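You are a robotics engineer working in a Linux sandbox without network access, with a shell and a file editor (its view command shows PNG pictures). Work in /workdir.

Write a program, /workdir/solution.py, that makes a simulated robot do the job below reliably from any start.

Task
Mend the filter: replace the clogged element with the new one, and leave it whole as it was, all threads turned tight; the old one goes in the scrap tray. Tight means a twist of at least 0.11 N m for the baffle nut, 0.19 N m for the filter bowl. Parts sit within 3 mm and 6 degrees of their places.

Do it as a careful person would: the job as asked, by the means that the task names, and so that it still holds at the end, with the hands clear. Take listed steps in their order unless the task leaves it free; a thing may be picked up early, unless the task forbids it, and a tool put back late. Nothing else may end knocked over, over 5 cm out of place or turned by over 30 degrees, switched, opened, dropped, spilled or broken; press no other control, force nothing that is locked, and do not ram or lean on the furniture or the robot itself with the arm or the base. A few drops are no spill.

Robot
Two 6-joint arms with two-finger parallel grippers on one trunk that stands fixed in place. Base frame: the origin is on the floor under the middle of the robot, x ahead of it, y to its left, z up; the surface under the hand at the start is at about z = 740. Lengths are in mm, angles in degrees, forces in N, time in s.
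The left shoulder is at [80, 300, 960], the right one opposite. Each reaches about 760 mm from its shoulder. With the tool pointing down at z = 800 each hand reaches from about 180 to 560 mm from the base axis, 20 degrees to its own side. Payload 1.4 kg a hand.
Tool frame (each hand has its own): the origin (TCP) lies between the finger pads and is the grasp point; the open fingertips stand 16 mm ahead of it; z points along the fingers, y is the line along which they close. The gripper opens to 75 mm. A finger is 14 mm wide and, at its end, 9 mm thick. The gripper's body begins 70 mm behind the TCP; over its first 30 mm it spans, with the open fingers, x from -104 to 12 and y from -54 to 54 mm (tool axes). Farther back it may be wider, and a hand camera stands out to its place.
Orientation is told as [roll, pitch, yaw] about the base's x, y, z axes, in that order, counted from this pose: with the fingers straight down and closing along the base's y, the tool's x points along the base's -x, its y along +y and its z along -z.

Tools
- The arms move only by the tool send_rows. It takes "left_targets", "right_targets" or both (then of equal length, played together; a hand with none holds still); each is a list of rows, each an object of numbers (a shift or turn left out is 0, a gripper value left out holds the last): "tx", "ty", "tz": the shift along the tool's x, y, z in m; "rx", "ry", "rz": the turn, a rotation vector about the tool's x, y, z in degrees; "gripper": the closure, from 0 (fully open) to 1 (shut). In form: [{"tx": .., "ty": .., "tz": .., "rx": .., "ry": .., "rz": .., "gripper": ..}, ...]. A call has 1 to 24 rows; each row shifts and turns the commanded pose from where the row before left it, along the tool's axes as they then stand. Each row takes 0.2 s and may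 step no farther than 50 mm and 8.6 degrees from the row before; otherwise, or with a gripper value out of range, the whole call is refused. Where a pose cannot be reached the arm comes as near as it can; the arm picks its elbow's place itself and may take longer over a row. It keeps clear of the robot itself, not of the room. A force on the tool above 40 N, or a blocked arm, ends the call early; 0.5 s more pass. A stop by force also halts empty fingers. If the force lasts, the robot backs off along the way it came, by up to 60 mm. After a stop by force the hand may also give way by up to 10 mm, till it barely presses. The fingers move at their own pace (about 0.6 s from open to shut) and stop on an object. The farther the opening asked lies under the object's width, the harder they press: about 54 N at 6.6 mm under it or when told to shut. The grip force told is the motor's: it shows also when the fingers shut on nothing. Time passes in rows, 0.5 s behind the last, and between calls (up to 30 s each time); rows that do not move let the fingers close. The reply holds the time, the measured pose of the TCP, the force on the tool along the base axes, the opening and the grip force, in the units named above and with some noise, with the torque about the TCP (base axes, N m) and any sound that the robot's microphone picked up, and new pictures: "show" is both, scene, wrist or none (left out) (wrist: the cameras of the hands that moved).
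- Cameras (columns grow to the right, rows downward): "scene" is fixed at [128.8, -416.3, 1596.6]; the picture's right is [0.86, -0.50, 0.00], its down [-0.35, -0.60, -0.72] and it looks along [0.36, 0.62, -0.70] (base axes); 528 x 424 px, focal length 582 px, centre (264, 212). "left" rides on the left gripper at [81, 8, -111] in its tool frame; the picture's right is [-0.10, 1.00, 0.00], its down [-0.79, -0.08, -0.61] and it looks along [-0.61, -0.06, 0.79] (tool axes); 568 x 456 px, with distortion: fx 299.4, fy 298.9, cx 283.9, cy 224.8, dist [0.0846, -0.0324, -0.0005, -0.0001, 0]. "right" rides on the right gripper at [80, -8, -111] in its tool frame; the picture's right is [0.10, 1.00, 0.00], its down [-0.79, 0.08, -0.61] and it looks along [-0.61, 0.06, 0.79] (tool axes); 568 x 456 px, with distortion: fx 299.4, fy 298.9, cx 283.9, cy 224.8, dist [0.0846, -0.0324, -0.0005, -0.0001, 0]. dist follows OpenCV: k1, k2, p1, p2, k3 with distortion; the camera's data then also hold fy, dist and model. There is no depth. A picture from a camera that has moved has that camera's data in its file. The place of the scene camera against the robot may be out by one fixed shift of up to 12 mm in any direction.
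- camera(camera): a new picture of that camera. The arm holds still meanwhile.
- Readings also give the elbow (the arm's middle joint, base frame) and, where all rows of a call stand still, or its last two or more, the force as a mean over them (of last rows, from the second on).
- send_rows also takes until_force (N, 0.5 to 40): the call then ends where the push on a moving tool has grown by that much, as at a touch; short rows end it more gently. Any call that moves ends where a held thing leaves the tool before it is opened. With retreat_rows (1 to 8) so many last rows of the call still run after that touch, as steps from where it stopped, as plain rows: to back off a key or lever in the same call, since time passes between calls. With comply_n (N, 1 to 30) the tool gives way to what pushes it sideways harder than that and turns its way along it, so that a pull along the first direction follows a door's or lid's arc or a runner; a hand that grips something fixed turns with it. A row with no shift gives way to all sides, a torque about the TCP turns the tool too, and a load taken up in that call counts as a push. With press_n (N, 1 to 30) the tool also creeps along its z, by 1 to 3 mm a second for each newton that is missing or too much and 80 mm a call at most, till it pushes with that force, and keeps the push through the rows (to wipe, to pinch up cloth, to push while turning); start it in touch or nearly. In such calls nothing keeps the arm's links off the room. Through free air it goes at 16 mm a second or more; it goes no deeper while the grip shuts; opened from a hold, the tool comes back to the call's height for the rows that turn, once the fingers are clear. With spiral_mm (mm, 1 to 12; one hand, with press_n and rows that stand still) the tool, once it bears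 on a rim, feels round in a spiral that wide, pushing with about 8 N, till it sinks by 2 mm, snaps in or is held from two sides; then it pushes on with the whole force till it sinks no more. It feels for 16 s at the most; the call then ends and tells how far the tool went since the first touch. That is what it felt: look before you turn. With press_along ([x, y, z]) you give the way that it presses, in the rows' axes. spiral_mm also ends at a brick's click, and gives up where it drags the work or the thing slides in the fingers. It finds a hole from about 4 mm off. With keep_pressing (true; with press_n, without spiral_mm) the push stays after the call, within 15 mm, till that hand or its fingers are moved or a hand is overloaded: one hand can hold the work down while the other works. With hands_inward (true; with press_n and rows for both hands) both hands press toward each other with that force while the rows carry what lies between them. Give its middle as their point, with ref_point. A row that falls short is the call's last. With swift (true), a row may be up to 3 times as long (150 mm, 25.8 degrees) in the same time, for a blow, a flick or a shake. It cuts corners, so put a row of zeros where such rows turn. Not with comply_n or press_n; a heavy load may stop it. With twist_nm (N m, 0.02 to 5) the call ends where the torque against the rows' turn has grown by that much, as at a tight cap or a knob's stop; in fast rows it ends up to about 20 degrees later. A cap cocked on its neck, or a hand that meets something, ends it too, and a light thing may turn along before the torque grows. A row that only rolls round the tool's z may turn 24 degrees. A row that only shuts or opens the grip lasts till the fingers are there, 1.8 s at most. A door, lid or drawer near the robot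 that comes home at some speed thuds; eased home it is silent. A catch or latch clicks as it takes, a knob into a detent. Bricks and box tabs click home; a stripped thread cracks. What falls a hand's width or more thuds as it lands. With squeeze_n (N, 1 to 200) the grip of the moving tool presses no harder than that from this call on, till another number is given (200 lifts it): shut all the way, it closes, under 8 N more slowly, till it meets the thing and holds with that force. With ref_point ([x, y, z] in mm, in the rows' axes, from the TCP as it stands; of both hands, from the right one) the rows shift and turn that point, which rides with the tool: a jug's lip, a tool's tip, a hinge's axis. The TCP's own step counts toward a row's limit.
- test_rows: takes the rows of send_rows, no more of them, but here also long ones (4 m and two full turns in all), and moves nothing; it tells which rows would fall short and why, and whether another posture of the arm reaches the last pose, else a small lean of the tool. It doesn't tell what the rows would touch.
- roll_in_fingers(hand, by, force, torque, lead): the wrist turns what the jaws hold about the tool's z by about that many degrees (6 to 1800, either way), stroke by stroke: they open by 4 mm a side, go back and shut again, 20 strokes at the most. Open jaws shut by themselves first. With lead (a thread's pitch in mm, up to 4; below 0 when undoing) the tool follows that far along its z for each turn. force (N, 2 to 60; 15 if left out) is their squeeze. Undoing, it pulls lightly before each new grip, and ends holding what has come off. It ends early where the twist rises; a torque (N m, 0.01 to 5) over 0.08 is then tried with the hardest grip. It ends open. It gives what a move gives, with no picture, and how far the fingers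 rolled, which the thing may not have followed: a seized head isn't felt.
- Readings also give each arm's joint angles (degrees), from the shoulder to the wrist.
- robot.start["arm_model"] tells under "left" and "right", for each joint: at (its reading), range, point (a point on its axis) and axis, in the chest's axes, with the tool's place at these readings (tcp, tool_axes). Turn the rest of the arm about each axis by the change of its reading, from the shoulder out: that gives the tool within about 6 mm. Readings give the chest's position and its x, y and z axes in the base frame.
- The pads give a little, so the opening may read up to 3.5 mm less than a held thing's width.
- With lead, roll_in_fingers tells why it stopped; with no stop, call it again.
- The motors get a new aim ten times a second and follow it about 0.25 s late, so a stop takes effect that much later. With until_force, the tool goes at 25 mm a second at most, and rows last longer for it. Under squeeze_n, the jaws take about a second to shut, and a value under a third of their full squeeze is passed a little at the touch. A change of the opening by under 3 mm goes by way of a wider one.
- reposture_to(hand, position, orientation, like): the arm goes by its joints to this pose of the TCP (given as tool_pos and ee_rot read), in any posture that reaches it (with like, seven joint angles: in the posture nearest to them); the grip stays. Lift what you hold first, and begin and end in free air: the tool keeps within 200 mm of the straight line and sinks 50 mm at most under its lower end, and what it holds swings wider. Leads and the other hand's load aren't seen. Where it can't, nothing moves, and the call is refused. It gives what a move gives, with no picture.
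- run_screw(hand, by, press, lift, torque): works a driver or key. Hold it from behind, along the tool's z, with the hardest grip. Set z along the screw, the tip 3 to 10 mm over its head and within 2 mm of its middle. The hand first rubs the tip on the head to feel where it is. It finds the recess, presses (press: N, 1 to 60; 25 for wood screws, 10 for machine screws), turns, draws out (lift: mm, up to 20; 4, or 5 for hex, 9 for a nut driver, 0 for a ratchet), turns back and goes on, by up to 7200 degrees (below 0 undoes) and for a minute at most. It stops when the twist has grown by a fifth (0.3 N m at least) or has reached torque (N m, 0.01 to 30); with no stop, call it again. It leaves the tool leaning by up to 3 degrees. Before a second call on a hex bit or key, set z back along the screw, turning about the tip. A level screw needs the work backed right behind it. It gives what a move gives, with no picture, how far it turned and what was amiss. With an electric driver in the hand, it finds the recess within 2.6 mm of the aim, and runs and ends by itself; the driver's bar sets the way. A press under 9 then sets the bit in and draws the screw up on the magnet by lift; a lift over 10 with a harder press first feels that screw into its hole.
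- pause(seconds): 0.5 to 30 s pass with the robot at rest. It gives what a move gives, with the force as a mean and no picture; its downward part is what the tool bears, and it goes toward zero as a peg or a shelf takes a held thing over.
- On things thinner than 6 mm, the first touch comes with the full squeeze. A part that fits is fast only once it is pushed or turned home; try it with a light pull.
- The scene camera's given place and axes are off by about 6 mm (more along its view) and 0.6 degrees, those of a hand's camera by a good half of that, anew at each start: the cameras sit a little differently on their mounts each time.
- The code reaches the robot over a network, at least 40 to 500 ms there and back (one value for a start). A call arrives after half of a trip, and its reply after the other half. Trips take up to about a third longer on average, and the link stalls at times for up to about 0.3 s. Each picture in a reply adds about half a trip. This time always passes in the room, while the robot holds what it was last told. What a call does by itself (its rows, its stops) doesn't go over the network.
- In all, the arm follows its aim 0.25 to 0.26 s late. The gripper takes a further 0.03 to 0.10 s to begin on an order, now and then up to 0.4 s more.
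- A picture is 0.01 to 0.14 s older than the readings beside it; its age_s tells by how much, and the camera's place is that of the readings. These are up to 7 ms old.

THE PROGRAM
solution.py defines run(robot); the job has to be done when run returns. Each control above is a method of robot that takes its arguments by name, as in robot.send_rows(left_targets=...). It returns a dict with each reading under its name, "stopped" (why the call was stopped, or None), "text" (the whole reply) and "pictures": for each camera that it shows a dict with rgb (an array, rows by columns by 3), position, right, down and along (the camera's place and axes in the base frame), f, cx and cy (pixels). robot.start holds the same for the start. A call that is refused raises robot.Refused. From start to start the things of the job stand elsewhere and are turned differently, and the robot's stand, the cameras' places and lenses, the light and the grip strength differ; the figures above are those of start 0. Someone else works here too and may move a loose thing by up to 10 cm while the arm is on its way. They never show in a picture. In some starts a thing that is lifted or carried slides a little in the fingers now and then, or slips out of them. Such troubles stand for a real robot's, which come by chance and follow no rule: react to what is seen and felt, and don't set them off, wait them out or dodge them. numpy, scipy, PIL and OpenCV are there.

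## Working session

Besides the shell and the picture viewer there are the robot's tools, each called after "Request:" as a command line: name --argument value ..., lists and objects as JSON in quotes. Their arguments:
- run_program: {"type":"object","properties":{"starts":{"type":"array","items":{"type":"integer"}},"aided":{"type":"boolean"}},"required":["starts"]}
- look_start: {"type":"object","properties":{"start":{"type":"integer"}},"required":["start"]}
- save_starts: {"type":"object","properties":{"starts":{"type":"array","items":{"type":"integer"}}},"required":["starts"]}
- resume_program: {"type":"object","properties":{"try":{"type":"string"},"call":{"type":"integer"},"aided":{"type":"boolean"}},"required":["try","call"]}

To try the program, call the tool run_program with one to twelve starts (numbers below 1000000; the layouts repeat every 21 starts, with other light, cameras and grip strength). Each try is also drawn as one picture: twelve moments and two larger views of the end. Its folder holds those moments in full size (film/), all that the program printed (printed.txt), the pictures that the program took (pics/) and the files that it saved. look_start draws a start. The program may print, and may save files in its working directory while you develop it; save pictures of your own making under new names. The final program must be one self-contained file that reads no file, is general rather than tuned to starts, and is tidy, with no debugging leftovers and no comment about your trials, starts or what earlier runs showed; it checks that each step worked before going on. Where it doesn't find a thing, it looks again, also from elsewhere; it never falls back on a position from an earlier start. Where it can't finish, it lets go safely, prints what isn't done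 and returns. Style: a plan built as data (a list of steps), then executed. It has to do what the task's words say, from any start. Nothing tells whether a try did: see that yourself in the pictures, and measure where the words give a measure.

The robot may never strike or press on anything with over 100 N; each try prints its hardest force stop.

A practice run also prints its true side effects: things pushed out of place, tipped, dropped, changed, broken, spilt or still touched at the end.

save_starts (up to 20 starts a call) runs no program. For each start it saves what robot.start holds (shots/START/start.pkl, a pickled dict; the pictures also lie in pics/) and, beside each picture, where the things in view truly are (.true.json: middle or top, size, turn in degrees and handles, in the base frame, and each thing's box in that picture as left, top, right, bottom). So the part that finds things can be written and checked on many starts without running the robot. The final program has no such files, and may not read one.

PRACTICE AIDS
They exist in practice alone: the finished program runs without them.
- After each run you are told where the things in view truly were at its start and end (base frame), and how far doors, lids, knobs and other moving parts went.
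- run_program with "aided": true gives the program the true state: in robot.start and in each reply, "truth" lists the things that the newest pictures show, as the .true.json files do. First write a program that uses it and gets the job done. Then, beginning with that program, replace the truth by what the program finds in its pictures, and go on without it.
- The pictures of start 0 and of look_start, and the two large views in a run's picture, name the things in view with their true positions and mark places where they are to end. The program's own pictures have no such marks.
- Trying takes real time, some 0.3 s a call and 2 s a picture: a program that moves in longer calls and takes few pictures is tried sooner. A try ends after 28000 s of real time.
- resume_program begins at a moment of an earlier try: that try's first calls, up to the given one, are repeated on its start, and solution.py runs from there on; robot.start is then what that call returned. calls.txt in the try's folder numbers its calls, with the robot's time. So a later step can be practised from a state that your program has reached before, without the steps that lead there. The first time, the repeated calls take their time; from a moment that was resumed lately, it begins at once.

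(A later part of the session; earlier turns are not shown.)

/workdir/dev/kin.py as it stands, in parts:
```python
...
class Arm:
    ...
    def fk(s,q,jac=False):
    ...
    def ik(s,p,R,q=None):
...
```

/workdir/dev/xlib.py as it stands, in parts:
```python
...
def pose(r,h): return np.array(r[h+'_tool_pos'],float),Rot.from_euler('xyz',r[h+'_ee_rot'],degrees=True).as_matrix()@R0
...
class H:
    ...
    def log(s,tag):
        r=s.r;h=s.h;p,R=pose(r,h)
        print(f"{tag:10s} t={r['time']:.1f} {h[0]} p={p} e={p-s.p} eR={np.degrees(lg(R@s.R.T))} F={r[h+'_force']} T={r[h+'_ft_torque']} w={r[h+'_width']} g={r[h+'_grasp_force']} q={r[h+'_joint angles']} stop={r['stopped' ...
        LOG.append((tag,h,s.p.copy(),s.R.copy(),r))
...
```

View /workdir/dev/z.png

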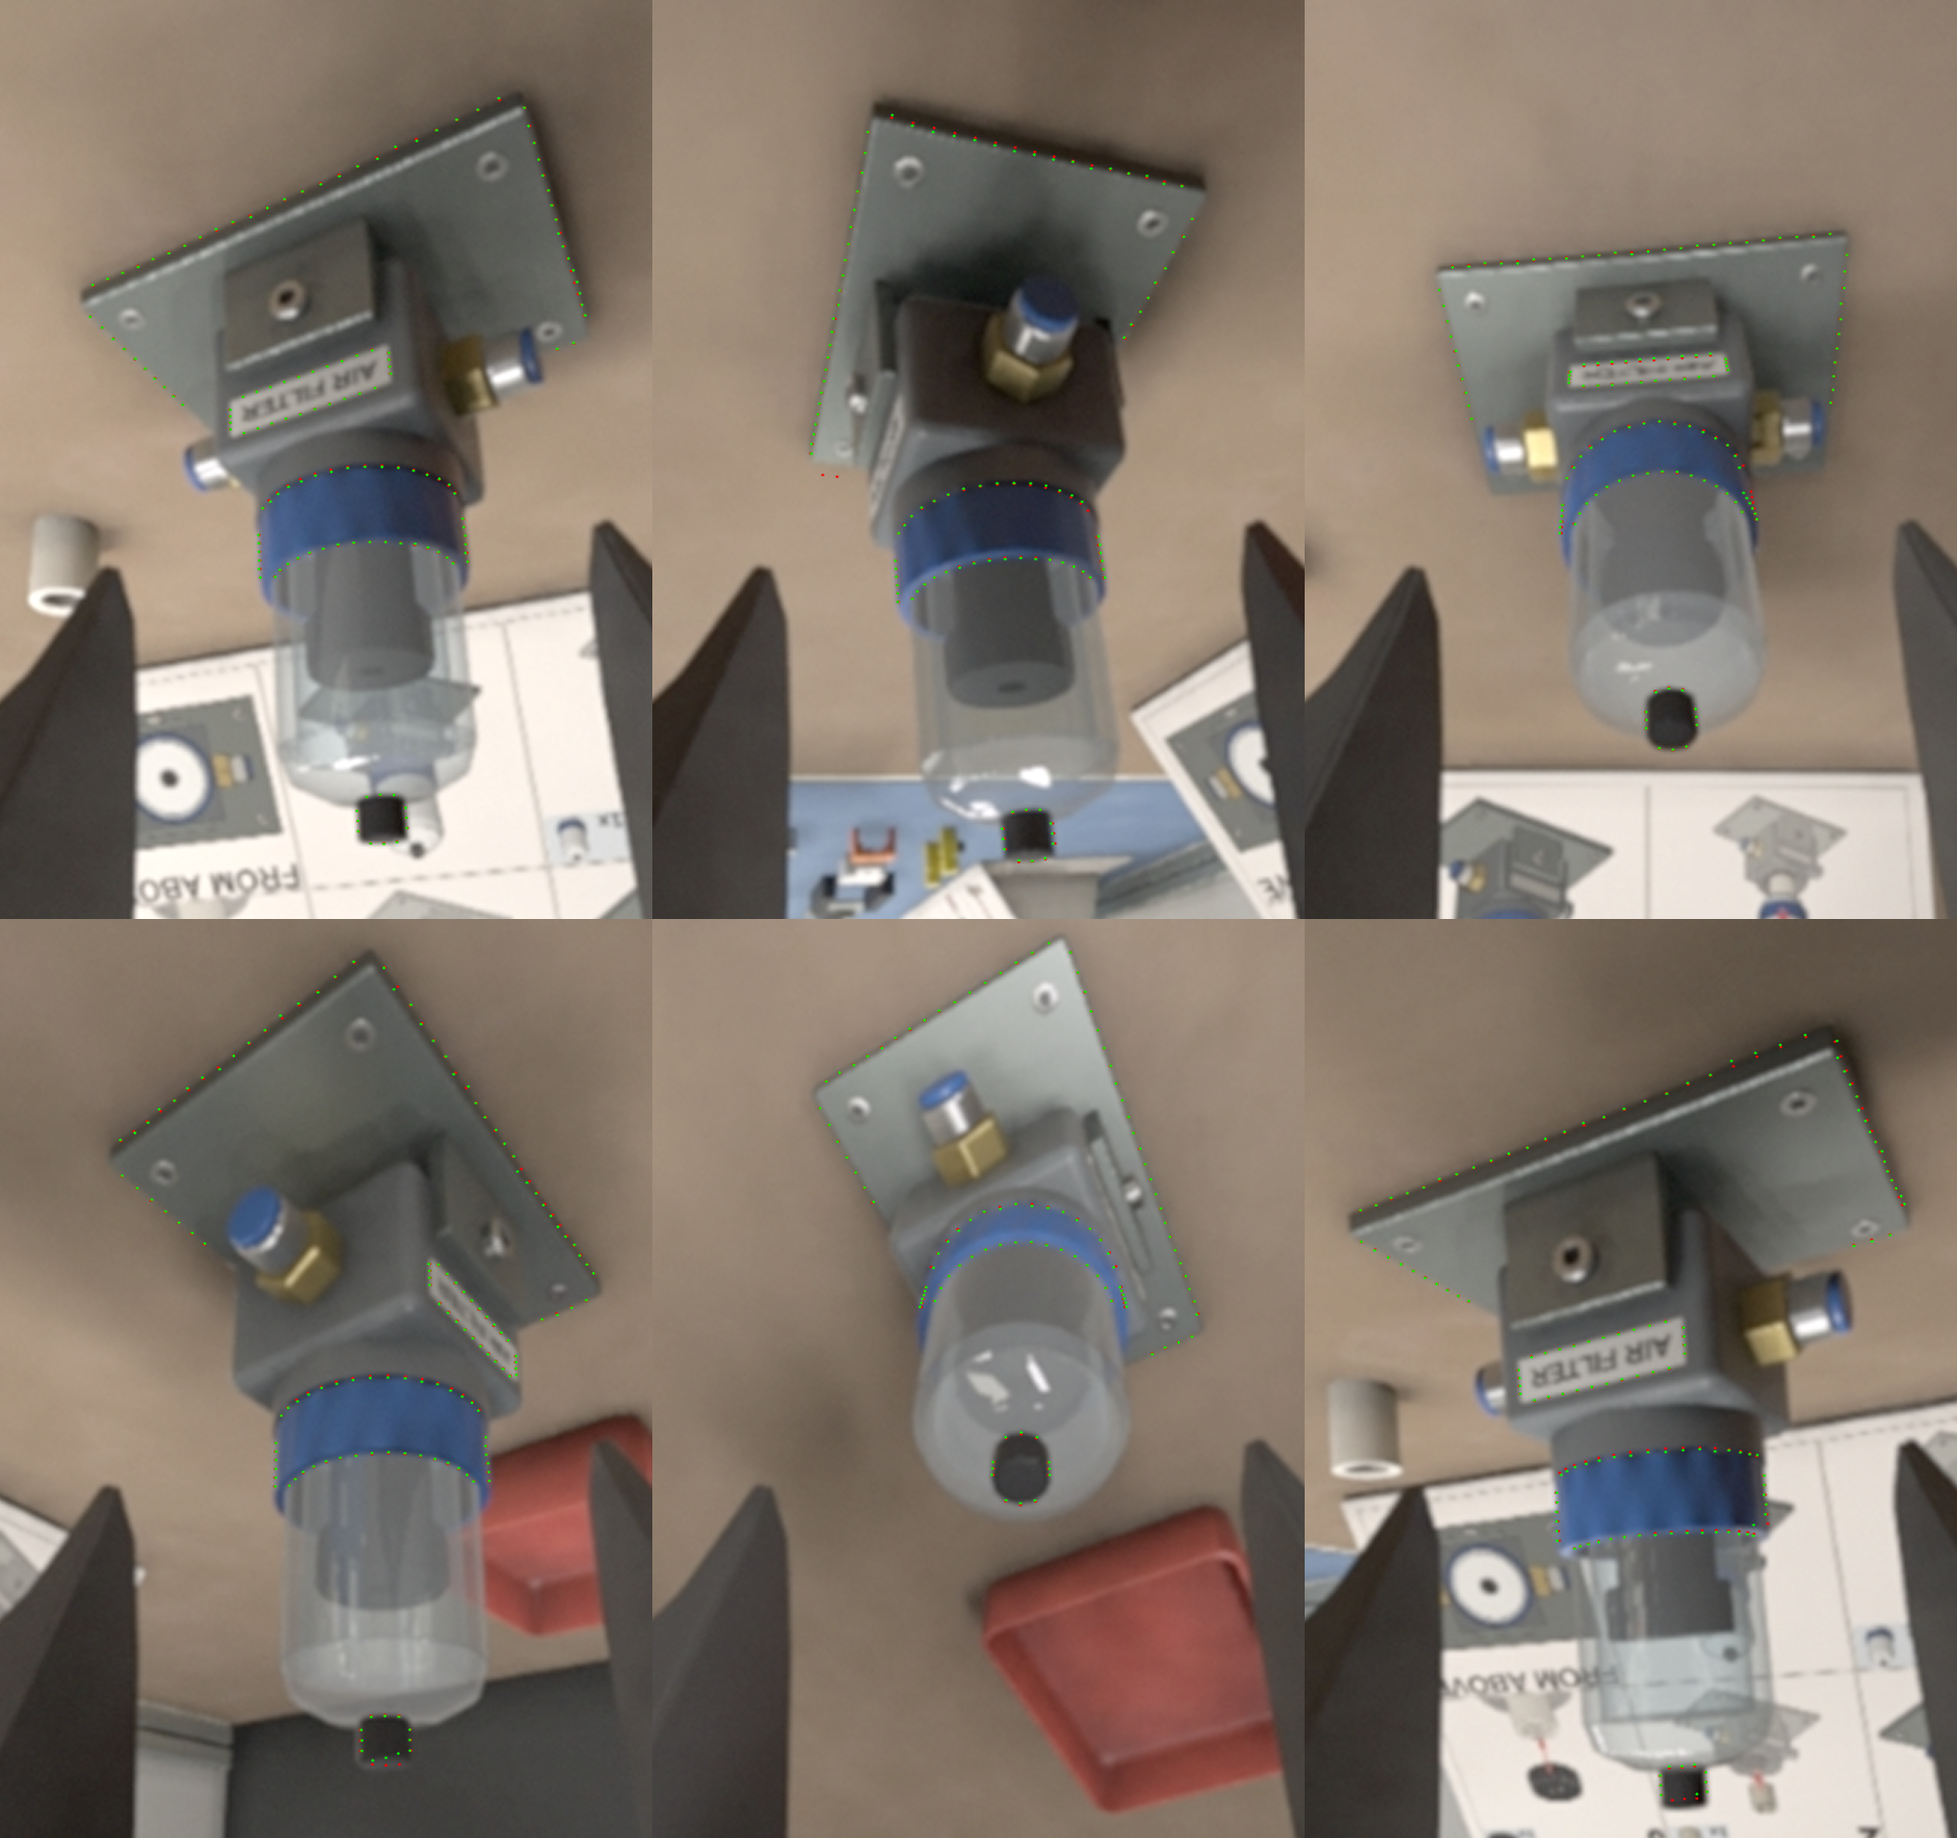

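```bash
cd /workdir; cat > dev/fr2.py <<'E'
import sys;sys.path.insert(0,'dev')
from kin import *
from xlib import pose
np.set_printoptions(precision=2,suppress=True,linewidth=200)
for f,n,s in(('runs/003_start2/log.pkl',40,2),('runs/004_start2/log.pkl',30,2),('runs/005_start5/log.pkl',60,5)):
  st=pickle.load(open(f'shots/{s}/start.pkl','rb'));E=[];T=[]
  for tag,h,p,R,r in pickle.load(open(f,'rb'))[:n]:
    if tag in('go','up'): continue
    a=Arm(st,h);qc,_=a.ik(p,R);pm,Rm=pose(r,h);q2,_=a.ik(pm,Rm);J=a.fk(q2,True)[2];J[:3]/=1000
    E.append(np.radians(qc-q2));T.append(-J.T@np.r_[r.get(h+'_mean force',r[h+'_force']),r[h+'_ft_torque']])
  E=np.array(E);T=np.array(T)
  for j in range(6):
    c=np.polyfit(E[:,j],T[:,j],1);print(j,c,np.corrcoef(E[:,j],T[:,j])[0,1].round(2),np.degrees(E[:,j]).std().round(2))
  print()
E
python3 dev/fr2.py
```

```text
0 [ 8.52 -0.02] 0.16 0.18
1 [5.48 0.08] 0.17 0.38
2 [28.41  0.26] 0.84 0.6
3 [-16.01   0.2 ] -0.62 0.48
4 [100.57   0.03] 0.11 0.01
5 [ 2.59 -0.  ] 0.47 0.32

0 [4.68 0.04] 0.3 0.2
1 [0.44 0.29] 0.1 1.08
2 [3.45 0.41] 0.07 0.29
3 [14.1   0.45] 0.19 0.2
4 [-0.62 -0.02] -0.45 0.63
5 [5.51 0.01] 0.78 0.4

0 [7.81 0.04] 0.42 0.17
1 [-13.94  -0.01] -0.63 0.56
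2 [37.7  -0.13] 0.93 0.76
3 [-10.95  -0.12] -0.41 0.77
4 [ 0.81 -0.01] 0.14 0.32
5 [0.09 0.01] 0.04 0.68
```

```bash
cd /workdir; mkdir -p parts; cat > parts/p1_vision.py <<'E'
import cv2
import numpy as np
from numpy.linalg import inv, norm
from scipy.spatial.transform import Rotation

UP = np.array([0.0, 0.0, 1.0])
DOWN_TOOL = np.diag([-1.0, 1.0, -1.0])
LIGHT, RED, BLUE = np.eye(3)


# ------------------------------------------------------------------ poses

def turn(vector):
    """Rotation matrix of a rotation vector in degrees."""
    return cv2.Rodrigues(np.radians(np.asarray(vector, float)))[0]


def turn_of(rotation):
    return np.degrees(Rotation.from_matrix(rotation).as_rotvec())


def frame(position=(0, 0, 0), rotation=np.eye(3)):
    pose = np.eye(4)
    pose[:3, :3], pose[:3, 3] = rotation, position
    return pose


def apply(pose, points):
    return np.asarray(points, float) @ pose[:3, :3].T + pose[:3, 3]


def shifted(pose, twist):
    """The pose moved by twist[:3] and turned on the spot by twist[3:], in the outer axes."""
    twist = np.r_[twist, np.zeros(6 - len(twist))]
    return frame(pose[:3, 3] + twist[:3], turn(twist[3:]) @ pose[:3, :3])


def gap(start, goal):
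    """The twist that takes one pose to another."""
    return np.r_[goal[:3, 3] - start[:3, 3], turn_of(goal[:3, :3] @ start[:3, :3].T)]


def heading(vector):
    return np.degrees(np.arctan2(vector[1], vector[0]))


def level(angle):
    return np.array([np.cos(np.radians(angle)), np.sin(np.radians(angle)), 0.0])


def tool_at(point, yaw, tilt):
    """Tool pose whose fingers lean from straight down by tilt toward the heading yaw."""
    return frame(point, turn([0, 0, yaw]) @ turn([0, -tilt, 0]) @ DOWN_TOOL)


# ------------------------------------------------------------------ edges and pictures
# An edge sample has four rows: point, tangent, outward direction, and the mix of the
# channels LIGHT, RED and BLUE that rises outward.

def line(start, end, outward, mix, count):
    start, end = np.array(start, float), np.array(end, float)
    edges = np.zeros((count, 4, 3))
    edges[:, 0] = start + np.outer((np.arange(count) + 0.5) / count, end - start)
    edges[:, 1], edges[:, 2], edges[:, 3] = (end - start) / norm(end - start), outward, mix
    return edges


def arc(radius, z, middle, half, outward, mix, count):
    """Part of a circle round the z axis; outward is given as (radial, axial)."""
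    radial = np.array([level(middle + half * (2 * (i + 0.5) / count - 1)) for i in range(count)])
    edges = np.zeros((count, 4, 3))
    edges[:, 0], edges[:, 1] = radius * radial + z * UP, np.cross(UP, radial)
    edges[:, 2], edges[:, 3] = outward[0] * radial + outward[1] * UP, mix
    return edges


def flanks(eye, radius, low, high, mix, count):
    """The two straight outlines of a cylinder round the z axis."""
    half = np.degrees(np.arccos(min(radius / max(norm(eye[:2]), 1e-6), 0.99)))
    sides = [level(heading(eye) + sign * half) for sign in (-1, 1)]
    return np.concatenate([line(radius * u + low * UP, radius * u + high * UP, u, mix, count) for u in sides])


def drum(radius, low, high):
    return np.array([radius * level(a) + z * UP for a in range(0, 360, 20) for z in (low, high)])


def block(half_x, half_y, low, high):
    return np.array([(i * half_x, j * half_y, z) for i in (-1, 1) for j in (-1, 1) for z in (low, high)], float)


def carried(pose, edges):
    edges = edges.copy()
    edges[:, :3] = edges[:, :3] @ pose[:3, :3].T
    edges[:, 0] += pose[:3, 3]
    return edges


class Shot:
    """One picture: its lens, its pose, and the part of it that the hand hides."""

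    def __init__(self, picture):
        self.rgb = np.asarray(picture["rgb"])
        r, g, b = np.moveaxis(self.rgb.astype(np.float32), 2, 0)
        self.channels = cv2.GaussianBlur(np.dstack([(r + g + b) / 3, r - g, b - (r + g) / 2]), (0, 0), 0.6)
        self.focal = np.array([picture["f"], picture.get("fy", picture["f"])])
        self.centre = np.array([picture["cx"], picture["cy"]])
        self.dist = np.array(picture.get("dist", np.zeros(5)), float)
        self.size = np.array(self.rgb.shape[1::-1])
        u, _, vt = np.linalg.svd(np.array([picture["right"], picture["down"], picture["along"]]).T)
        self.pose = frame(picture["position"], u @ vt)
        self.hidden = np.zeros(self.rgb.shape[:2], np.uint8)

    def project(self, points):
        """Pixels of points given in the camera's frame."""
        xy = points[..., :2] / np.maximum(points[..., 2:], 1)
        r2 = np.minimum((xy ** 2).sum(-1, keepdims=True), 2.5)
        k1, k2, skew = self.dist[0], self.dist[1], self.dist[[3, 2]]
        xy = xy * (1 + k1 * r2 + k2 * r2 ** 2 + 2 * (xy @ skew)[..., None]) + r2 * skew
        return xy * self.focal + self.centre

    def sample(self, pixels):
        pixels = pixels.astype(np.float32)
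        return cv2.remap(self.channels, pixels[..., 0], pixels[..., 1], cv2.INTER_LINEAR,
                         borderMode=cv2.BORDER_REPLICATE)

    def cover(self, solids, grow=2):
        """Mask of convex solids given in the camera's frame."""
        mask = np.zeros(self.rgb.shape[:2], np.uint8)
        for solid in solids:
            hull = cv2.convexHull(np.round(self.project(solid)).clip(-3000, 3000).astype(np.int32))
            cv2.fillConvexPoly(mask, hull, 1)
            if grow:
                cv2.polylines(mask, [hull], True, 1, 2 * grow)
        return mask

    def shows(self, points, mask):
        pixels = np.round(self.project(points)).astype(int)
        inside = ((pixels >= 3) & (pixels < self.size - 3)).all(-1) & (points[..., 2] > 20)
        pixels = pixels.clip(0, self.size - 1)
        return inside & (mask[pixels[..., 1], pixels[..., 0]] == 0)

    def visible(self, view, layers):
        """Of layers [(edges, solids in front of them)], the samples that can be seen."""
        return np.concatenate([
            edges[self.shows(apply(view, edges[:, 0]), self.hidden | self.cover([apply(view, s) for s in solids]))]
            for edges, solids in layers])

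    def normals(self, edges):
        pixels = self.project(edges[:, 0])
        tangent = self.project(edges[:, 0] + 0.2 * edges[:, 1]) - pixels
        outward = self.project(edges[:, 0] + 0.2 * edges[:, 2]) - pixels
        normal = tangent[:, ::-1] * [1, -1] / (norm(tangent, axis=1, keepdims=True) + 1e-9)
        return pixels, normal * np.where((normal * outward).sum(1) < 0, -1, 1)[:, None]

    def steps(self, pixels, normal, mix, span):
        """Offset and height of the best step in the picture along each normal."""
        offsets = np.arange(-span - 1, span + 1.01, 0.5)
        ray = pixels[:, None] + normal[:, None] * offsets[:, None]
        along = (normal[:, ::-1] * [1, -1])[:, None]
        profile = sum(np.einsum("ijk,ik->ij", self.sample(ray + k * along), mix) for k in (-1, 0, 1)) / 3
        slope = profile[:, 2:] - profile[:, :-2]
        before, here, after = slope[:, :-2], slope[:, 1:-1], slope[:, 2:]
        offsets = offsets[2:-2]
        merit = np.where((here >= before) & (here > after), here, 0) * np.exp(-0.5 * (offsets / span) ** 2)
        best = np.arange(len(merit)), merit.argmax(1)
        a, b, c = before[best], here[best], after[best]
        found = merit.max(1) > 0
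        fine = np.where(found, 0.25 * (a - c) / np.minimum(a - 2 * b + c, -1e-6), 0)
        return offsets[best[1]] + fine, np.where(found, b, 0)


class Fit:
    """The pose of an edge model in a picture.

    outline(eye) gives the model's layers as seen from eye; view(x) gives its pose in the
    camera for the unknowns x, which are expected at zero with the given covariance.
    """

    def __init__(self, shot, outline, view, covariance, reach=0, tries=3):
        self.shot, self.outline, self.view = shot, outline, view
        self.prior = inv(covariance)
        self.x, self.information = np.zeros(len(covariance)), np.zeros_like(covariance)
        self.share, self.count, self.merit = 0.0, 0, -np.inf
        for x in self.guesses(reach, tries):
            self.refine(x)

    def linearise(self, x):
        view = self.view(x)
        edges = self.shot.visible(view, self.outline(inv(view)[:3, 3]))
        pixels, normal = self.shot.normals(carried(view, edges))
        moved = [self.shot.project(apply(self.view(x + 0.01 * step), edges[:, 0])) for step in np.eye(len(x))]
        return edges, pixels, normal, (np.stack(moved, -1) - pixels[..., None]) / 0.01

    def guesses(self, reach, tries):
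        """Starting values: zero, and the best shifts of the whole outline within reach pixels."""
        zero = np.zeros(len(self.x))
        edges, pixels, normal, motion = self.linearise(zero)
        if not reach or len(edges) < 8:
            return [zero]
        ticks = np.arange(-reach, reach + 0.1, 2.0)
        shifts = np.stack(np.meshgrid(ticks, ticks), -1).reshape(-1, 1, 2)
        contrast = self.shot.sample(pixels + shifts + 2 * normal) - self.shot.sample(pixels + shifts - 2 * normal)
        merit = np.einsum("ijk,jk->ij", contrast, edges[:, 3]).clip(-15, 15).mean(1)
        motion = motion.reshape(-1, len(zero))
        guesses = [zero]
        for _ in range(tries):
            shift = shifts[merit.argmax(), 0]
            merit[norm(shifts[:, 0] - shift, axis=1) < 7] = -np.inf
            guesses.append(np.linalg.solve(motion.T @ motion / len(edges) + self.prior,
                                           motion.T @ np.tile(shift, len(edges)) / len(edges)))
        return guesses

    def refine(self, x):
        for span in (7, 5, 3.5, 2.5, 2, 2):
            edges, pixels, normal, motion = self.linearise(x)
            if len(edges) < 8:
                return
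            offset, height = self.shot.steps(pixels, normal, edges[:, 3], span)
            jacobian = np.einsum("ijk,ij->ik", motion, normal)
            step = np.zeros(len(x))
            for _ in range(3):
                miss = offset - jacobian @ step
                weight = np.clip((height - 1) / 3, 0, 1) / (1 + (3 * miss / span) ** 2) / 0.8 ** 2
                information = jacobian.T @ (jacobian * weight[:, None])
                step = np.linalg.solve(information + self.prior, jacobian.T @ (weight * offset) - self.prior @ x)
            x = x + step
        good = (np.abs(miss) < 0.9) & (height > 1.5)
        merit = (np.clip(height / 5, 0, 1) * np.exp(-miss ** 2)).mean() - 0.004 * x @ self.prior @ x
        if merit > self.merit:
            self.x, self.information, self.merit = x, information, merit
            self.share, self.count = good.mean(), good.sum()
            self.debug = pixels, pixels + normal * offset[:, None], good
E
cat > parts/p2_arm.py <<'E'


# ------------------------------------------------------------------ the hand

def finger_outline(width):
    edges = []
    for s in (-1, 1):
        def at(x, thickness, z):
            return x, s * (width / 2 + thickness), z
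        edges += [line(at(6.6, 3.23, 12.5), at(6.6, 7.35, -10.7), (0, s, 0), LIGHT, 10),
                  line(at(6.6, 8.27, -13.65), at(6.6, 19.97, -41.7), (0, s, 0), LIGHT, 12),
                  line(at(-13.4, 0.84, 10.5), at(-23.5, 0.84, -3), (0, -s, 0), LIGHT, 6),
                  line(at(-23.5, 0.84, -3), at(-37.3, 0.84, -25), (0, -s, 0), LIGHT, 8),
                  line(at(6.6, 0.5, 15), at(6.6, 2, 15), UP, LIGHT, 3)]
    return [(np.concatenate(edges), [])]


def hand_solids(width):
    """Fingers and body as convex solids in the tool's frame."""
    tip = [(7, 0, 15), (7, 3, 15), (-8, 0, 16), (-8, 3, 16), (7, 8, -12), (7, 0, -12), (-29, 0, -12)]
    root = [(7, 0, -12), (7, 8, -12), (-29, 0, -12), (7, 25, -51), (7, 27, -60), (7, 0, -60), (-55, 0, -60),
            (-55, 27, -60)]
    fingers = [(np.array(part) + [0, width / 2, 0]) * [1, s, 1] for part in (tip, root) for s in (-1, 1)]
    return fingers + [block(56, 56, -100, -56) - [44, 0, 0]]


class Arm:
    """One arm: its kinematics, the error of its readings, and moves that allow for its friction."""

    STIFFNESS = np.radians([80.0, 80.0, 80.0, 10.0, 10.0, 10.0])  # N m per degree
    MARGIN = 7.0

    def __init__(self, robot, side):
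        self.robot, self.side = robot, side
        start = robot.start
        model = start["arm_model"][side]
        real = norm(model["axis"], axis=1) > 0.5
        chest = frame(start["chest position"], np.array(start["chest axes"]).T)
        self.zero = np.array(model["at"])[real]
        self.limits = np.array(model["range"])[real] + [self.MARGIN, -self.MARGIN]
        self.pivots = apply(chest, np.array(model["point"])[real])
        self.axes = np.array(model["axis"])[real] @ chest[:3, :3].T
        self.axes /= norm(self.axes, axis=1, keepdims=True)
        self.rest = self.aim = self.told(start)
        self.q = self.aim_q = self.zero
        self.band = np.array([0.28, 1.1, 0.8, 0.6, 0.7, 0.45])
        self.error = np.zeros(18)
        self.doubt = np.diag(np.r_[np.full(6, 0.5), 6, 6, 6, 2.5, 2.5, 2.5, 1.5, 1.5, 1.5, 1.5, 1.5, 1.5] ** 2)
        self.seen_q = self.zero
        self.mount = inv(self.rest) @ Shot(start["pictures"][side]).pose
        self.read(start)

    def told(self, reply):
        lean = Rotation.from_euler("xyz", reply[self.side + "_ee_rot"], degrees=True).as_matrix()
        return frame(reply[self.side + "_tool_pos"], lean @ DOWN_TOOL)

    def read(self, reply):
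        self.reply = reply
        self.q = self.solve(self.told(reply), self.q, limited=False)[0]
        self.width = reply[self.side + "_width"]

    def forward(self, q):
        """The tool's pose by the motors, and its twist per degree of each joint."""
        chain, axes, pivots = np.eye(4), [], []
        for axis, pivot, angle in zip(self.axes, self.pivots, q - self.zero):
            axes.append(chain[:3, :3] @ axis)
            pivots.append(apply(chain, pivot))
            rotation = turn(axis * angle)
            chain = chain @ frame(pivot - rotation @ pivot, rotation)
        pose = chain @ self.rest
        return pose, np.c_[np.radians(np.cross(axes, pose[:3, 3] - np.array(pivots))), axes].T

    def error_basis(self, q):
        """The reading's error is made of joint offsets, a twist fixed in the room and one fixed in the tool."""
        pose, jacobian = self.forward(q)
        return pose, jacobian, np.c_[jacobian, np.eye(6), np.kron(np.eye(2), pose[:3, :3])]

    def true_forward(self, q):
        pose, jacobian, basis = self.error_basis(q)
        return shifted(pose, basis @ self.error), jacobian

    @property
    def pose(self):
        return self.true_forward(self.q)[0]

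    def solve(self, goal, q, forward=None, limited=True):
        """Joint angles for a pose, and whether they reach it."""
        scale = np.array([1, 1, 1, 3.5, 3.5, 3.5])
        for _ in range(30):
            pose, jacobian = (forward or self.forward)(q)
            miss, jacobian = scale * gap(pose, goal), scale[:, None] * jacobian
            if norm(miss) < 0.02:
                return q, True
            step = np.linalg.solve(jacobian.T @ jacobian + 0.01 * np.eye(6), jacobian.T @ miss)
            q = q + step * min(1, 25 / np.abs(step).max())
            if limited:
                q = q.clip(*self.limits.T)
        return q, False

    def joints(self, goal, q=None):
        q, reached = self.solve(goal, self.q if q is None else q, self.true_forward)
        return q if reached and q[2] > 28 else None

    def call(self, rows, **options):
        reply = self.robot.send_rows(**{self.side + "_targets": rows}, **options)
        self.read(reply)
        note(self, reply)
        return reply

    def command(self, aims, wait=0, gripper=None, **options):
        """Sends the motors through these joint angles, a row or more for each."""
        rows = []
        for q in aims:
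            goal = self.forward(q)[0]
            twist = gap(self.aim, goal)
            count = int(max(norm(twist[:3]) / 45, norm(twist[3:]) / 8.4)) + 1
            for _ in range(count):
                local = (twist / count).reshape(2, 3) @ self.aim[:3, :3]
                rows.append(dict(zip(("tx", "ty", "tz", "rx", "ry", "rz"), np.r_[local[0] / 1000, local[1]].tolist())))
                self.aim = shifted(self.aim, twist / count)
            self.aim_q = q
        rows += [{"tx": 0.0} for _ in range(wait)]
        if gripper is not None:
            rows[0]["gripper"] = gripper
        for first in range(0, len(rows), 24):
            self.call(rows[first:first + 24], **options)

    def lean(self, q, force):
        """How far the aims must lie beyond q for the tool to push with this force."""
        return np.degrees(self.forward(q)[1][:3].T @ force) / 1000 / self.STIFFNESS

    def follow(self, poses, force=np.zeros(3), wait=0, **options):
        """Moves through these poses; each joint's aim leads it by its band of friction."""
        aims, last, lead = [], self.q, np.zeros(6)
        for pose in poses:
            q = self.joints(pose, last)
            if q is None:
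                raise RuntimeError("out of reach")
            lead = np.clip(lead + 4 * (q - last), -self.band, self.band)
            aims.append(q + lead + self.lean(q, force))
            last = q
        self.command(aims, wait, **options)

    def line_to(self, goal, start=None, speed=25.0):
        start = self.pose if start is None else start
        twist = gap(start, goal)
        count = int(max(norm(twist[:3]) / speed, norm(twist[3:]) / 7.0)) + 1
        return [shifted(start, twist * (i + 1) / count) for i in range(count)]

    def move(self, goal, speed=25.0, wait=2, **options):
        self.follow(self.line_to(goal, speed=speed), wait=wait, **options)

    def settle(self, goal, within=0.7, tries=6):
        """Nudges each joint through its friction until the tool is at the goal."""
        target = self.joints(goal)
        if target is None:
            raise RuntimeError("out of reach")
        for attempt in range(tries):
            twist = gap(self.pose, goal)
            if norm(twist[:3]) < within and norm(twist[3:]) < 0.6 * within:
                break
            miss = target - self.q
            lead = self.aim_q - self.q
            wanted = np.abs(miss) > within * np.array([0.05, 0.05, 0.05, 0.08, 0.08, 0.2])
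            edge = np.maximum(lead * np.sign(miss), 0.7 * self.band)
            self.command([np.where(wanted, target + np.sign(miss) * edge, self.q + 0.5 * lead)], wait=2)

    def jaws(self, width, squeeze=200):
        self.call([{"gripper": 1 - width / 75}], squeeze_n=squeeze)

    def look(self):
        self.command([], wait=2)
        shot = Shot(self.robot.camera(camera=self.side)["pictures"][self.side])
        shot.pose = self.pose @ self.mount
        shot.hidden = shot.cover([apply(inv(self.mount), s) for s in hand_solids(self.width)], 3)
        note_shot(self, shot)
        return shot

    def find_fingers(self, shot):
        """Sets the camera's place on the hand from where the fingers show."""
        hidden, shot.hidden = shot.hidden, np.zeros_like(shot.hidden)
        mount = self.mount
        fit = Fit(shot, lambda eye: finger_outline(self.width), lambda x: inv(mount @ frame(x[:3], turn(x[3:]))),
                  np.diag([2.5, 2.5, 5, 0.3, 0.3, 0.3]) ** 2, reach=20)
        shot.hidden = hidden
        if fit.share > 0.85:
            self.mount = inv(fit.view(fit.x))
        return fit

    def locate(self, shot, outline, place, reach=14):
        """Corrects the arm's readings from a picture of a fixed thing that stands at place."""
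        pose, _, basis = self.error_basis(self.q)
        guess = shifted(pose, basis @ self.error)
        drift = min(np.abs(self.q - self.seen_q).max() / 40, 1.0)
        doubt = self.doubt.copy()
        doubt[6:12, 6:12] += np.diag([0.5, 0.5, 0.5, 0.15, 0.15, 0.15]) ** 2 * (1 + 5 * drift)
        covariance = basis @ doubt @ basis.T
        fit = Fit(shot, outline, lambda x: inv(shifted(guess, x) @ self.mount) @ place, covariance, reach)
        note_fit("locate", fit)
        if fit.share > 0.6 and fit.count > 25:
            gain = doubt @ basis.T @ inv(covariance)
            self.error = self.error + gain @ fit.x
            self.doubt = doubt - gain @ (covariance - inv(fit.prior + fit.information)) @ gain.T
            self.seen_q = self.q
            shot.pose = self.pose @ self.mount
        return fit
E
cat > parts/p3_models.py <<'E'


# ------------------------------------------------------------------ the things

HEAD = [block(29, 29, 5, 57), block(34, 21, 5, 36), block(10, 50, 24, 44)]


def base_outline(eye, above=()):
    """The filter's plate and label; the origin is on the table under its axis."""
    plate = []
    for side, depth, half in ((0, 40, 60), (180, 40, 60), (90, 60, 40), (270, 60, 40)):
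        out, along = level(side), level(side + 90) * (half - 2)
        near = eye @ out > depth + 0.15 * eye[2]
        top = out * depth + 4.8 * UP
        if near:
            plate.append(line(out * depth - along, out * depth + along, out, RED + 0.3 * LIGHT, int(half * 0.4)))
        else:
            plate.append(line(top - along, top + along, out, RED, int(half * 0.4)))
    layers = [(np.concatenate(plate), HEAD + [drum(27, 55, 68)] + list(above))]
    if -eye[0] - 28 > 0.3 * norm(eye - [-28, 0, 46]):
        label = [line((-28.4, -19, z), (-28.4, 19, z), s * UP, -LIGHT, 10) for z, s in ((41.1, -1), (51.7, 1))]
        label += [line((-28.4, s * 21.4, 42.5), (-28.4, s * 21.4, 50), (0, s, 0), -LIGHT, 4) for s in (-1, 1)]
        layers.append((np.concatenate(label), list(above[1:])))
    return layers


def bowl_outline(eye):
    """The bowl's blue ring and black knob; the origin is at its open end."""
    front = heading(eye)
    ring = [arc(26.25, 9.85, front, 70, (0, -1), -BLUE, 16), arc(23.8, 28.2, front, 70, (0, 1), -BLUE, 16),
            flanks(eye, 26.25, 12, 26, -BLUE, 6)]
    knob = [flanks(eye, 5.5, 84, 91, LIGHT, 3), arc(5.5, 82.8, front, 50, (0, -1), LIGHT, 3),
            arc(5.5, 91.9, front + 180, 50, (0, 1), LIGHT, 3)]
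    return [(np.concatenate(ring + knob), [])]


def lifted(outline, eye, height):
    up = frame(height * UP)
    return [(carried(up, edges), [apply(up, s) for s in solids]) for edges, solids in outline(eye - height * UP)]


def whole_outline(eye):
    return base_outline(eye, [drum(27, 55, 142)]) + lifted(bowl_outline, eye, 58)
E
cat > parts/dbg.py <<'E'


import pickle, os
np.set_printoptions(precision=2, suppress=True, linewidth=220)
LOG = []
SHOTS = []
QUIET = [False]


def note(arm, reply):
    h = arm.side
    r = {k: v for k, v in reply.items() if k not in ("pictures",)}
    LOG.append(dict(side=h, q=arm.q.copy(), aim=arm.aim_q.copy(), pose=arm.pose, reply=r, error=arm.error.copy()))
    extra = [x for x in reply["text"].split("\n") if not x.startswith(("left_", "right_", "time", "chest", "left joints", "right joints"))]
    if not QUIET[0] or extra or reply["stopped"]:
        print(f"  t={reply['time']:.1f} {h[0]} p={arm.pose[:3, 3]} lead={arm.aim_q - arm.q} F={reply[h + '_force']} T={reply[h + '_ft_torque']} w={arm.width} g={reply[h + '_grasp_force']}", reply["stopped"] or "", extra or "")


def note_shot(arm, shot):
    shot.index = len(SHOTS)
    SHOTS.append(dict(side=arm.side, shot=dict(vars(shot), channels=None), q=arm.q.copy(), width=arm.width, mount=arm.mount, told=arm.forward(arm.q)[0], pose=arm.pose, time=arm.reply["time"], truth=getattr(arm.robot, "last_truth", None), fits=[]))


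def note_fit(name, fit):
    print(f"  fit#{getattr(fit.shot, 'index', -1)} {name} x={fit.x} share={fit.share:.2f} n={fit.count} merit={fit.merit:.2f}")
    if hasattr(fit.shot, "index"):
        SHOTS[fit.shot.index]["fits"].append((name, fit.view(fit.x), getattr(fit, "debug", None), fit.share))


class Spy:
    def __init__(self, robot):
        self.robot, self.start, self.Refused = robot, robot.start, robot.Refused
        self.last_truth = robot.start.get("truth")

    def __getattr__(self, name):
        def call(**kw):
            r = getattr(self.robot, name)(**kw)
            if "truth" in r:
                self.last_truth = r["truth"]
            return r
        return call


def truth(robot, name):
    for t in robot.last_truth or []:
        if t["name"] == name and "centre" in t:
            return t


def show_truth(robot, *names):
    for n in names:
        t = truth(robot, n)
        if t:
            print("  TRUTH", n, t["centre"], "yaw", t["yaw"], "tilt", t["tilt"], t["foot_top_z"])


def dump(**more):
    pickle.dump(dict(log=LOG, shots=SHOTS, **more), open("log.pkl", "wb"))
E
cat > dev/e1.py <<'E'


def run(robot):
    robot = Spy(robot)
    try:
        t = truth(robot, "filter bowl")
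        place = frame([*t["centre"][:2], 740], turn([0, 0, t["yaw"] + 90]))
        a = Arm(robot, "left")
        C = place[:3, 3]
        yaw = heading(C - a.pivots[0])
        a.move(shifted(a.pose, [0, 0, 50]))
        a.move(tool_at(C - 110 * level(yaw) + 190 * UP, yaw, 10))
        s = a.look(); f = a.find_fingers(s); note_fit("fingers", f)
        a.move(tool_at(C - 70 * level(yaw) + 130 * UP, yaw, 30))
        a.locate(a.look(), whole_outline, place, 40)
        for back in (40, 0):
            goal = tool_at(C - back * level(yaw) + 105 * UP, yaw, 30)
            a.move(goal); a.settle(goal)
            a.locate(a.look(), whole_outline, place)
        a.settle(goal)
        a.command([a.q], wait=1)
        a.jaws(0, 30); a.command([], wait=3)
        a.locate(a.look(), whole_outline, place)
        q0 = a.q.copy()
        print("stiffness")
        for j, d in enumerate((3, 3, 3, 5, 5, 1.5)):
            for sg in (1, -1):
                a.command([q0 + sg * d * np.eye(6)[j]], wait=4); a.command([], wait=4)
            a.command([q0], wait=1)
        show_truth(robot, "filter bowl")
    finally:
        dump()
E
cat > dev/mk.sh <<'E'
cd /workdir; cat parts/p1_vision.py parts/p2_arm.py parts/p3_models.py parts/dbg.py "$@" > solution.py; python3 -m py_compile solution.py
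E
sh dev/mk.sh dev/e1.py
```

```text
(no output)
```

Request:
run_program --starts '[2]' --aided true

```text
start 2: the program ran to its end; ended at 79 s after 52 calls; force stops 0; side effects: filter bowl is still touched; picture: runs/006_start2/film.png
truly, at the start (base frame, mm): element middle [556.0, -30.0, 756.0], turned -156.0 degrees; baffle nut middle [498.0, 120.0, 842.0], turned -90.0 degrees; filter bowl middle [498.0, 120.0, 844.0], turned -90.0 degrees; clogged element middle [498.0, 120.0, 820.0], turned -90.0 degrees; scrap tray top [528.0, 320.0, 744.0], turned -90.0 degrees; scrap tray middle [528.0, 320.0, 757.0], turned -90.0 degrees; feed cylinder middle [498.0, -533.0, 754.0], turned -90.0 degrees; pusher middle [588.0, -597.0, 752.0], turned -90.0 degrees
truly, at the end (base frame, mm): element middle [556.0, -30.0, 756.0], turned -156.0 degrees; baffle nut middle [498.0, 120.0, 842.0], turned -90.0 degrees; filter bowl middle [498.0, 120.0, 844.0], turned -90.0 degrees; clogged element middle [498.0, 120.0, 820.0], turned -90.0 degrees; scrap tray middle [528.0, 320.0, 757.0], turned -90.0 degrees; feed cylinder middle [498.0, -533.0, 754.0], turned -90.0 degrees; leaflet middle [805.0, 26.0, 873.0], turned -97.0 degrees; light sensor middle [652.0, -490.0, 761.0], turned -90.0 degrees; light sensor middle [652.0, -555.0, 761.0], turned -90.0 degrees; pusher middle [588.0, -597.0, 752.0], turned -90.0 degrees
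ead=[ 0.08 -0.12 -2.64 -0.34  0.14 -0.1 ] F=[-3.7, 1.8, -5.1] T=[-0.05, -0.35, -0.02] w=46.2 g=27.7  
  t=53.1 l p=[498.07 119.87 845.6 ] lead=[ 0.08 -0.12 -2.64 -0.34  0.14 -0.1 ] F=[-3.6, 1.0, -5.0] T=[-0.17, -0.24, -0.03] w=46.2 g=27.7  
  t=54.3 l p=[497.67 119.77 845.  ] lead=[ 0.06 -0.18  0.34 -0.36  0.17 -0.03] F=[-0.1, -0.1, 1.1] T=[-0.14, -0.06, 0.01] w=46.2 g=27.9  
  t=56.1 l p=[496.97 120.07 845.  ] lead=[ 0.06 -0.17  0.38  4.38  0.17 -0.03] F=[2.8, -0.7, 0.9] T=[-0.16, -0.09, -0.06] w=46.2 g=27.4  
  t=57.8 l p=[496.87 120.07 845.  ] lead=[ 0.05 -0.15  0.35  4.39  0.16 -0.04] F=[3.7, -1.3, 0.6] T=[-0.11, -0.05, -0.03] w=46.2 g=27.9  
  t=59.8 l p=[498.17 119.17 845.01] lead=[ 0.01 -0.18  0.27 -5.1   0.16 -0.08] F=[-1.8, 1.5, 2.8] T=[0.0, 0.34, -0.04] w=46.2 g=27.3  
  t=61.4 l p=[498.17 119.07 845.  ] lead=[-0.   -0.19  0.28 -5.1   0.15 -0.09] F=[-1.3, 1.6, 2.6] T=[-0.18, 0.36, -0.09] w=46.2 g=27.7  
  t=62.6 l p=[497.67 119.67 844.8 ] lead=[ 0.07 -0.14  0.18 -0.15  0.24 -0.11] F=[-1.0, 0.8, 2.5] T=[-0.21, 0.11, -0.08] w=46.2 g=27.9  
  t=64.4 l p=[498.07 120.67 845.  ] lead=[ 0.03 -0.17  0.33 -0.35  4.76 -0.05] F=[-1.5, -0.4, 0.3] T=[-0.57, 0.16, -0.2] w=46.2 g=27.7  
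  t=66.0 l p=[498.07 120.67 845.  ] lead=[ 0.03 -0.17  0.33 -0.35  4.76 -0.05] F=[-0.1, 0.7, 0.6] T=[-0.64, 0.15, -0.22] w=46.2 g=28.1  
  t=68.1 l p=[496.96 118.48 845.31] lead=[ 0.02 -0.13  0.33 -0.42 -4.45 -0.07] F=[-0.3, 0.3, 0.4] T=[0.38, -0.26, 0.2] w=46.2 g=27.7  
  t=69.7 l p=[496.97 118.48 845.3 ] lead=[ 0.05 -0.14  0.34 -0.42 -4.33 -0.04] F=[1.8, 0.9, -1.3] T=[0.46, -0.23, 0.25] w=46.2 g=27.4  
  t=70.8 l p=[497.67 119.37 845.1 ] lead=[ 0.05 -0.13  0.25 -0.23  0.27 -0.04] F=[-0.1, 0.1, 0.1] T=[0.11, -0.06, 0.11] w=46.2 g=27.7  
  t=72.6 l p=[497.67 119.57 845.1 ] lead=[ 0.05 -0.19  0.37 -0.39  0.18  1.29] F=[-0.2, -0.2, 0.0] T=[0.08, -0.05, -0.15] w=46.2 g=27.7  
  t=74.2 l p=[497.67 119.57 845.1 ] lead=[ 0.05 -0.19  0.37 -0.39  0.18  1.29] F=[-0.6, 1.0, 0.9] T=[0.03, -0.04, -0.15] w=46.2 g=27.1  
  t=76.0 l p=[497.77 119.67 845.1 ] lead=[ 0.06 -0.13  0.25 -0.23  0.22 -1.45] F=[0.5, -0.5, 0.8] T=[-0.03, 0.08, 0.14] w=46.2 g=27.2  
  t=77.7 l p=[497.77 119.67 845.1 ] lead=[ 0.06 -0.13  0.25 -0.23  0.22 -1.45] F=[1.1, 0.0, 0.4] T=[-0.05, 0.08, 0.12] w=46.2 g=27.8  
  t=78.9 l p=[497.57 119.77 845.3 ] lead=[ 0.05 -0.13  0.33 -0.41  0.17 -0.04] F=[0.3, 0.0, 0.1] T=[-0.07, 0.05, 0.08] w=46.2 g=27.6  
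  TRUTH filter bowl [498.0, 120.0, 844.0] yaw -90.0 tilt 0 [798.0, 890.0]
```

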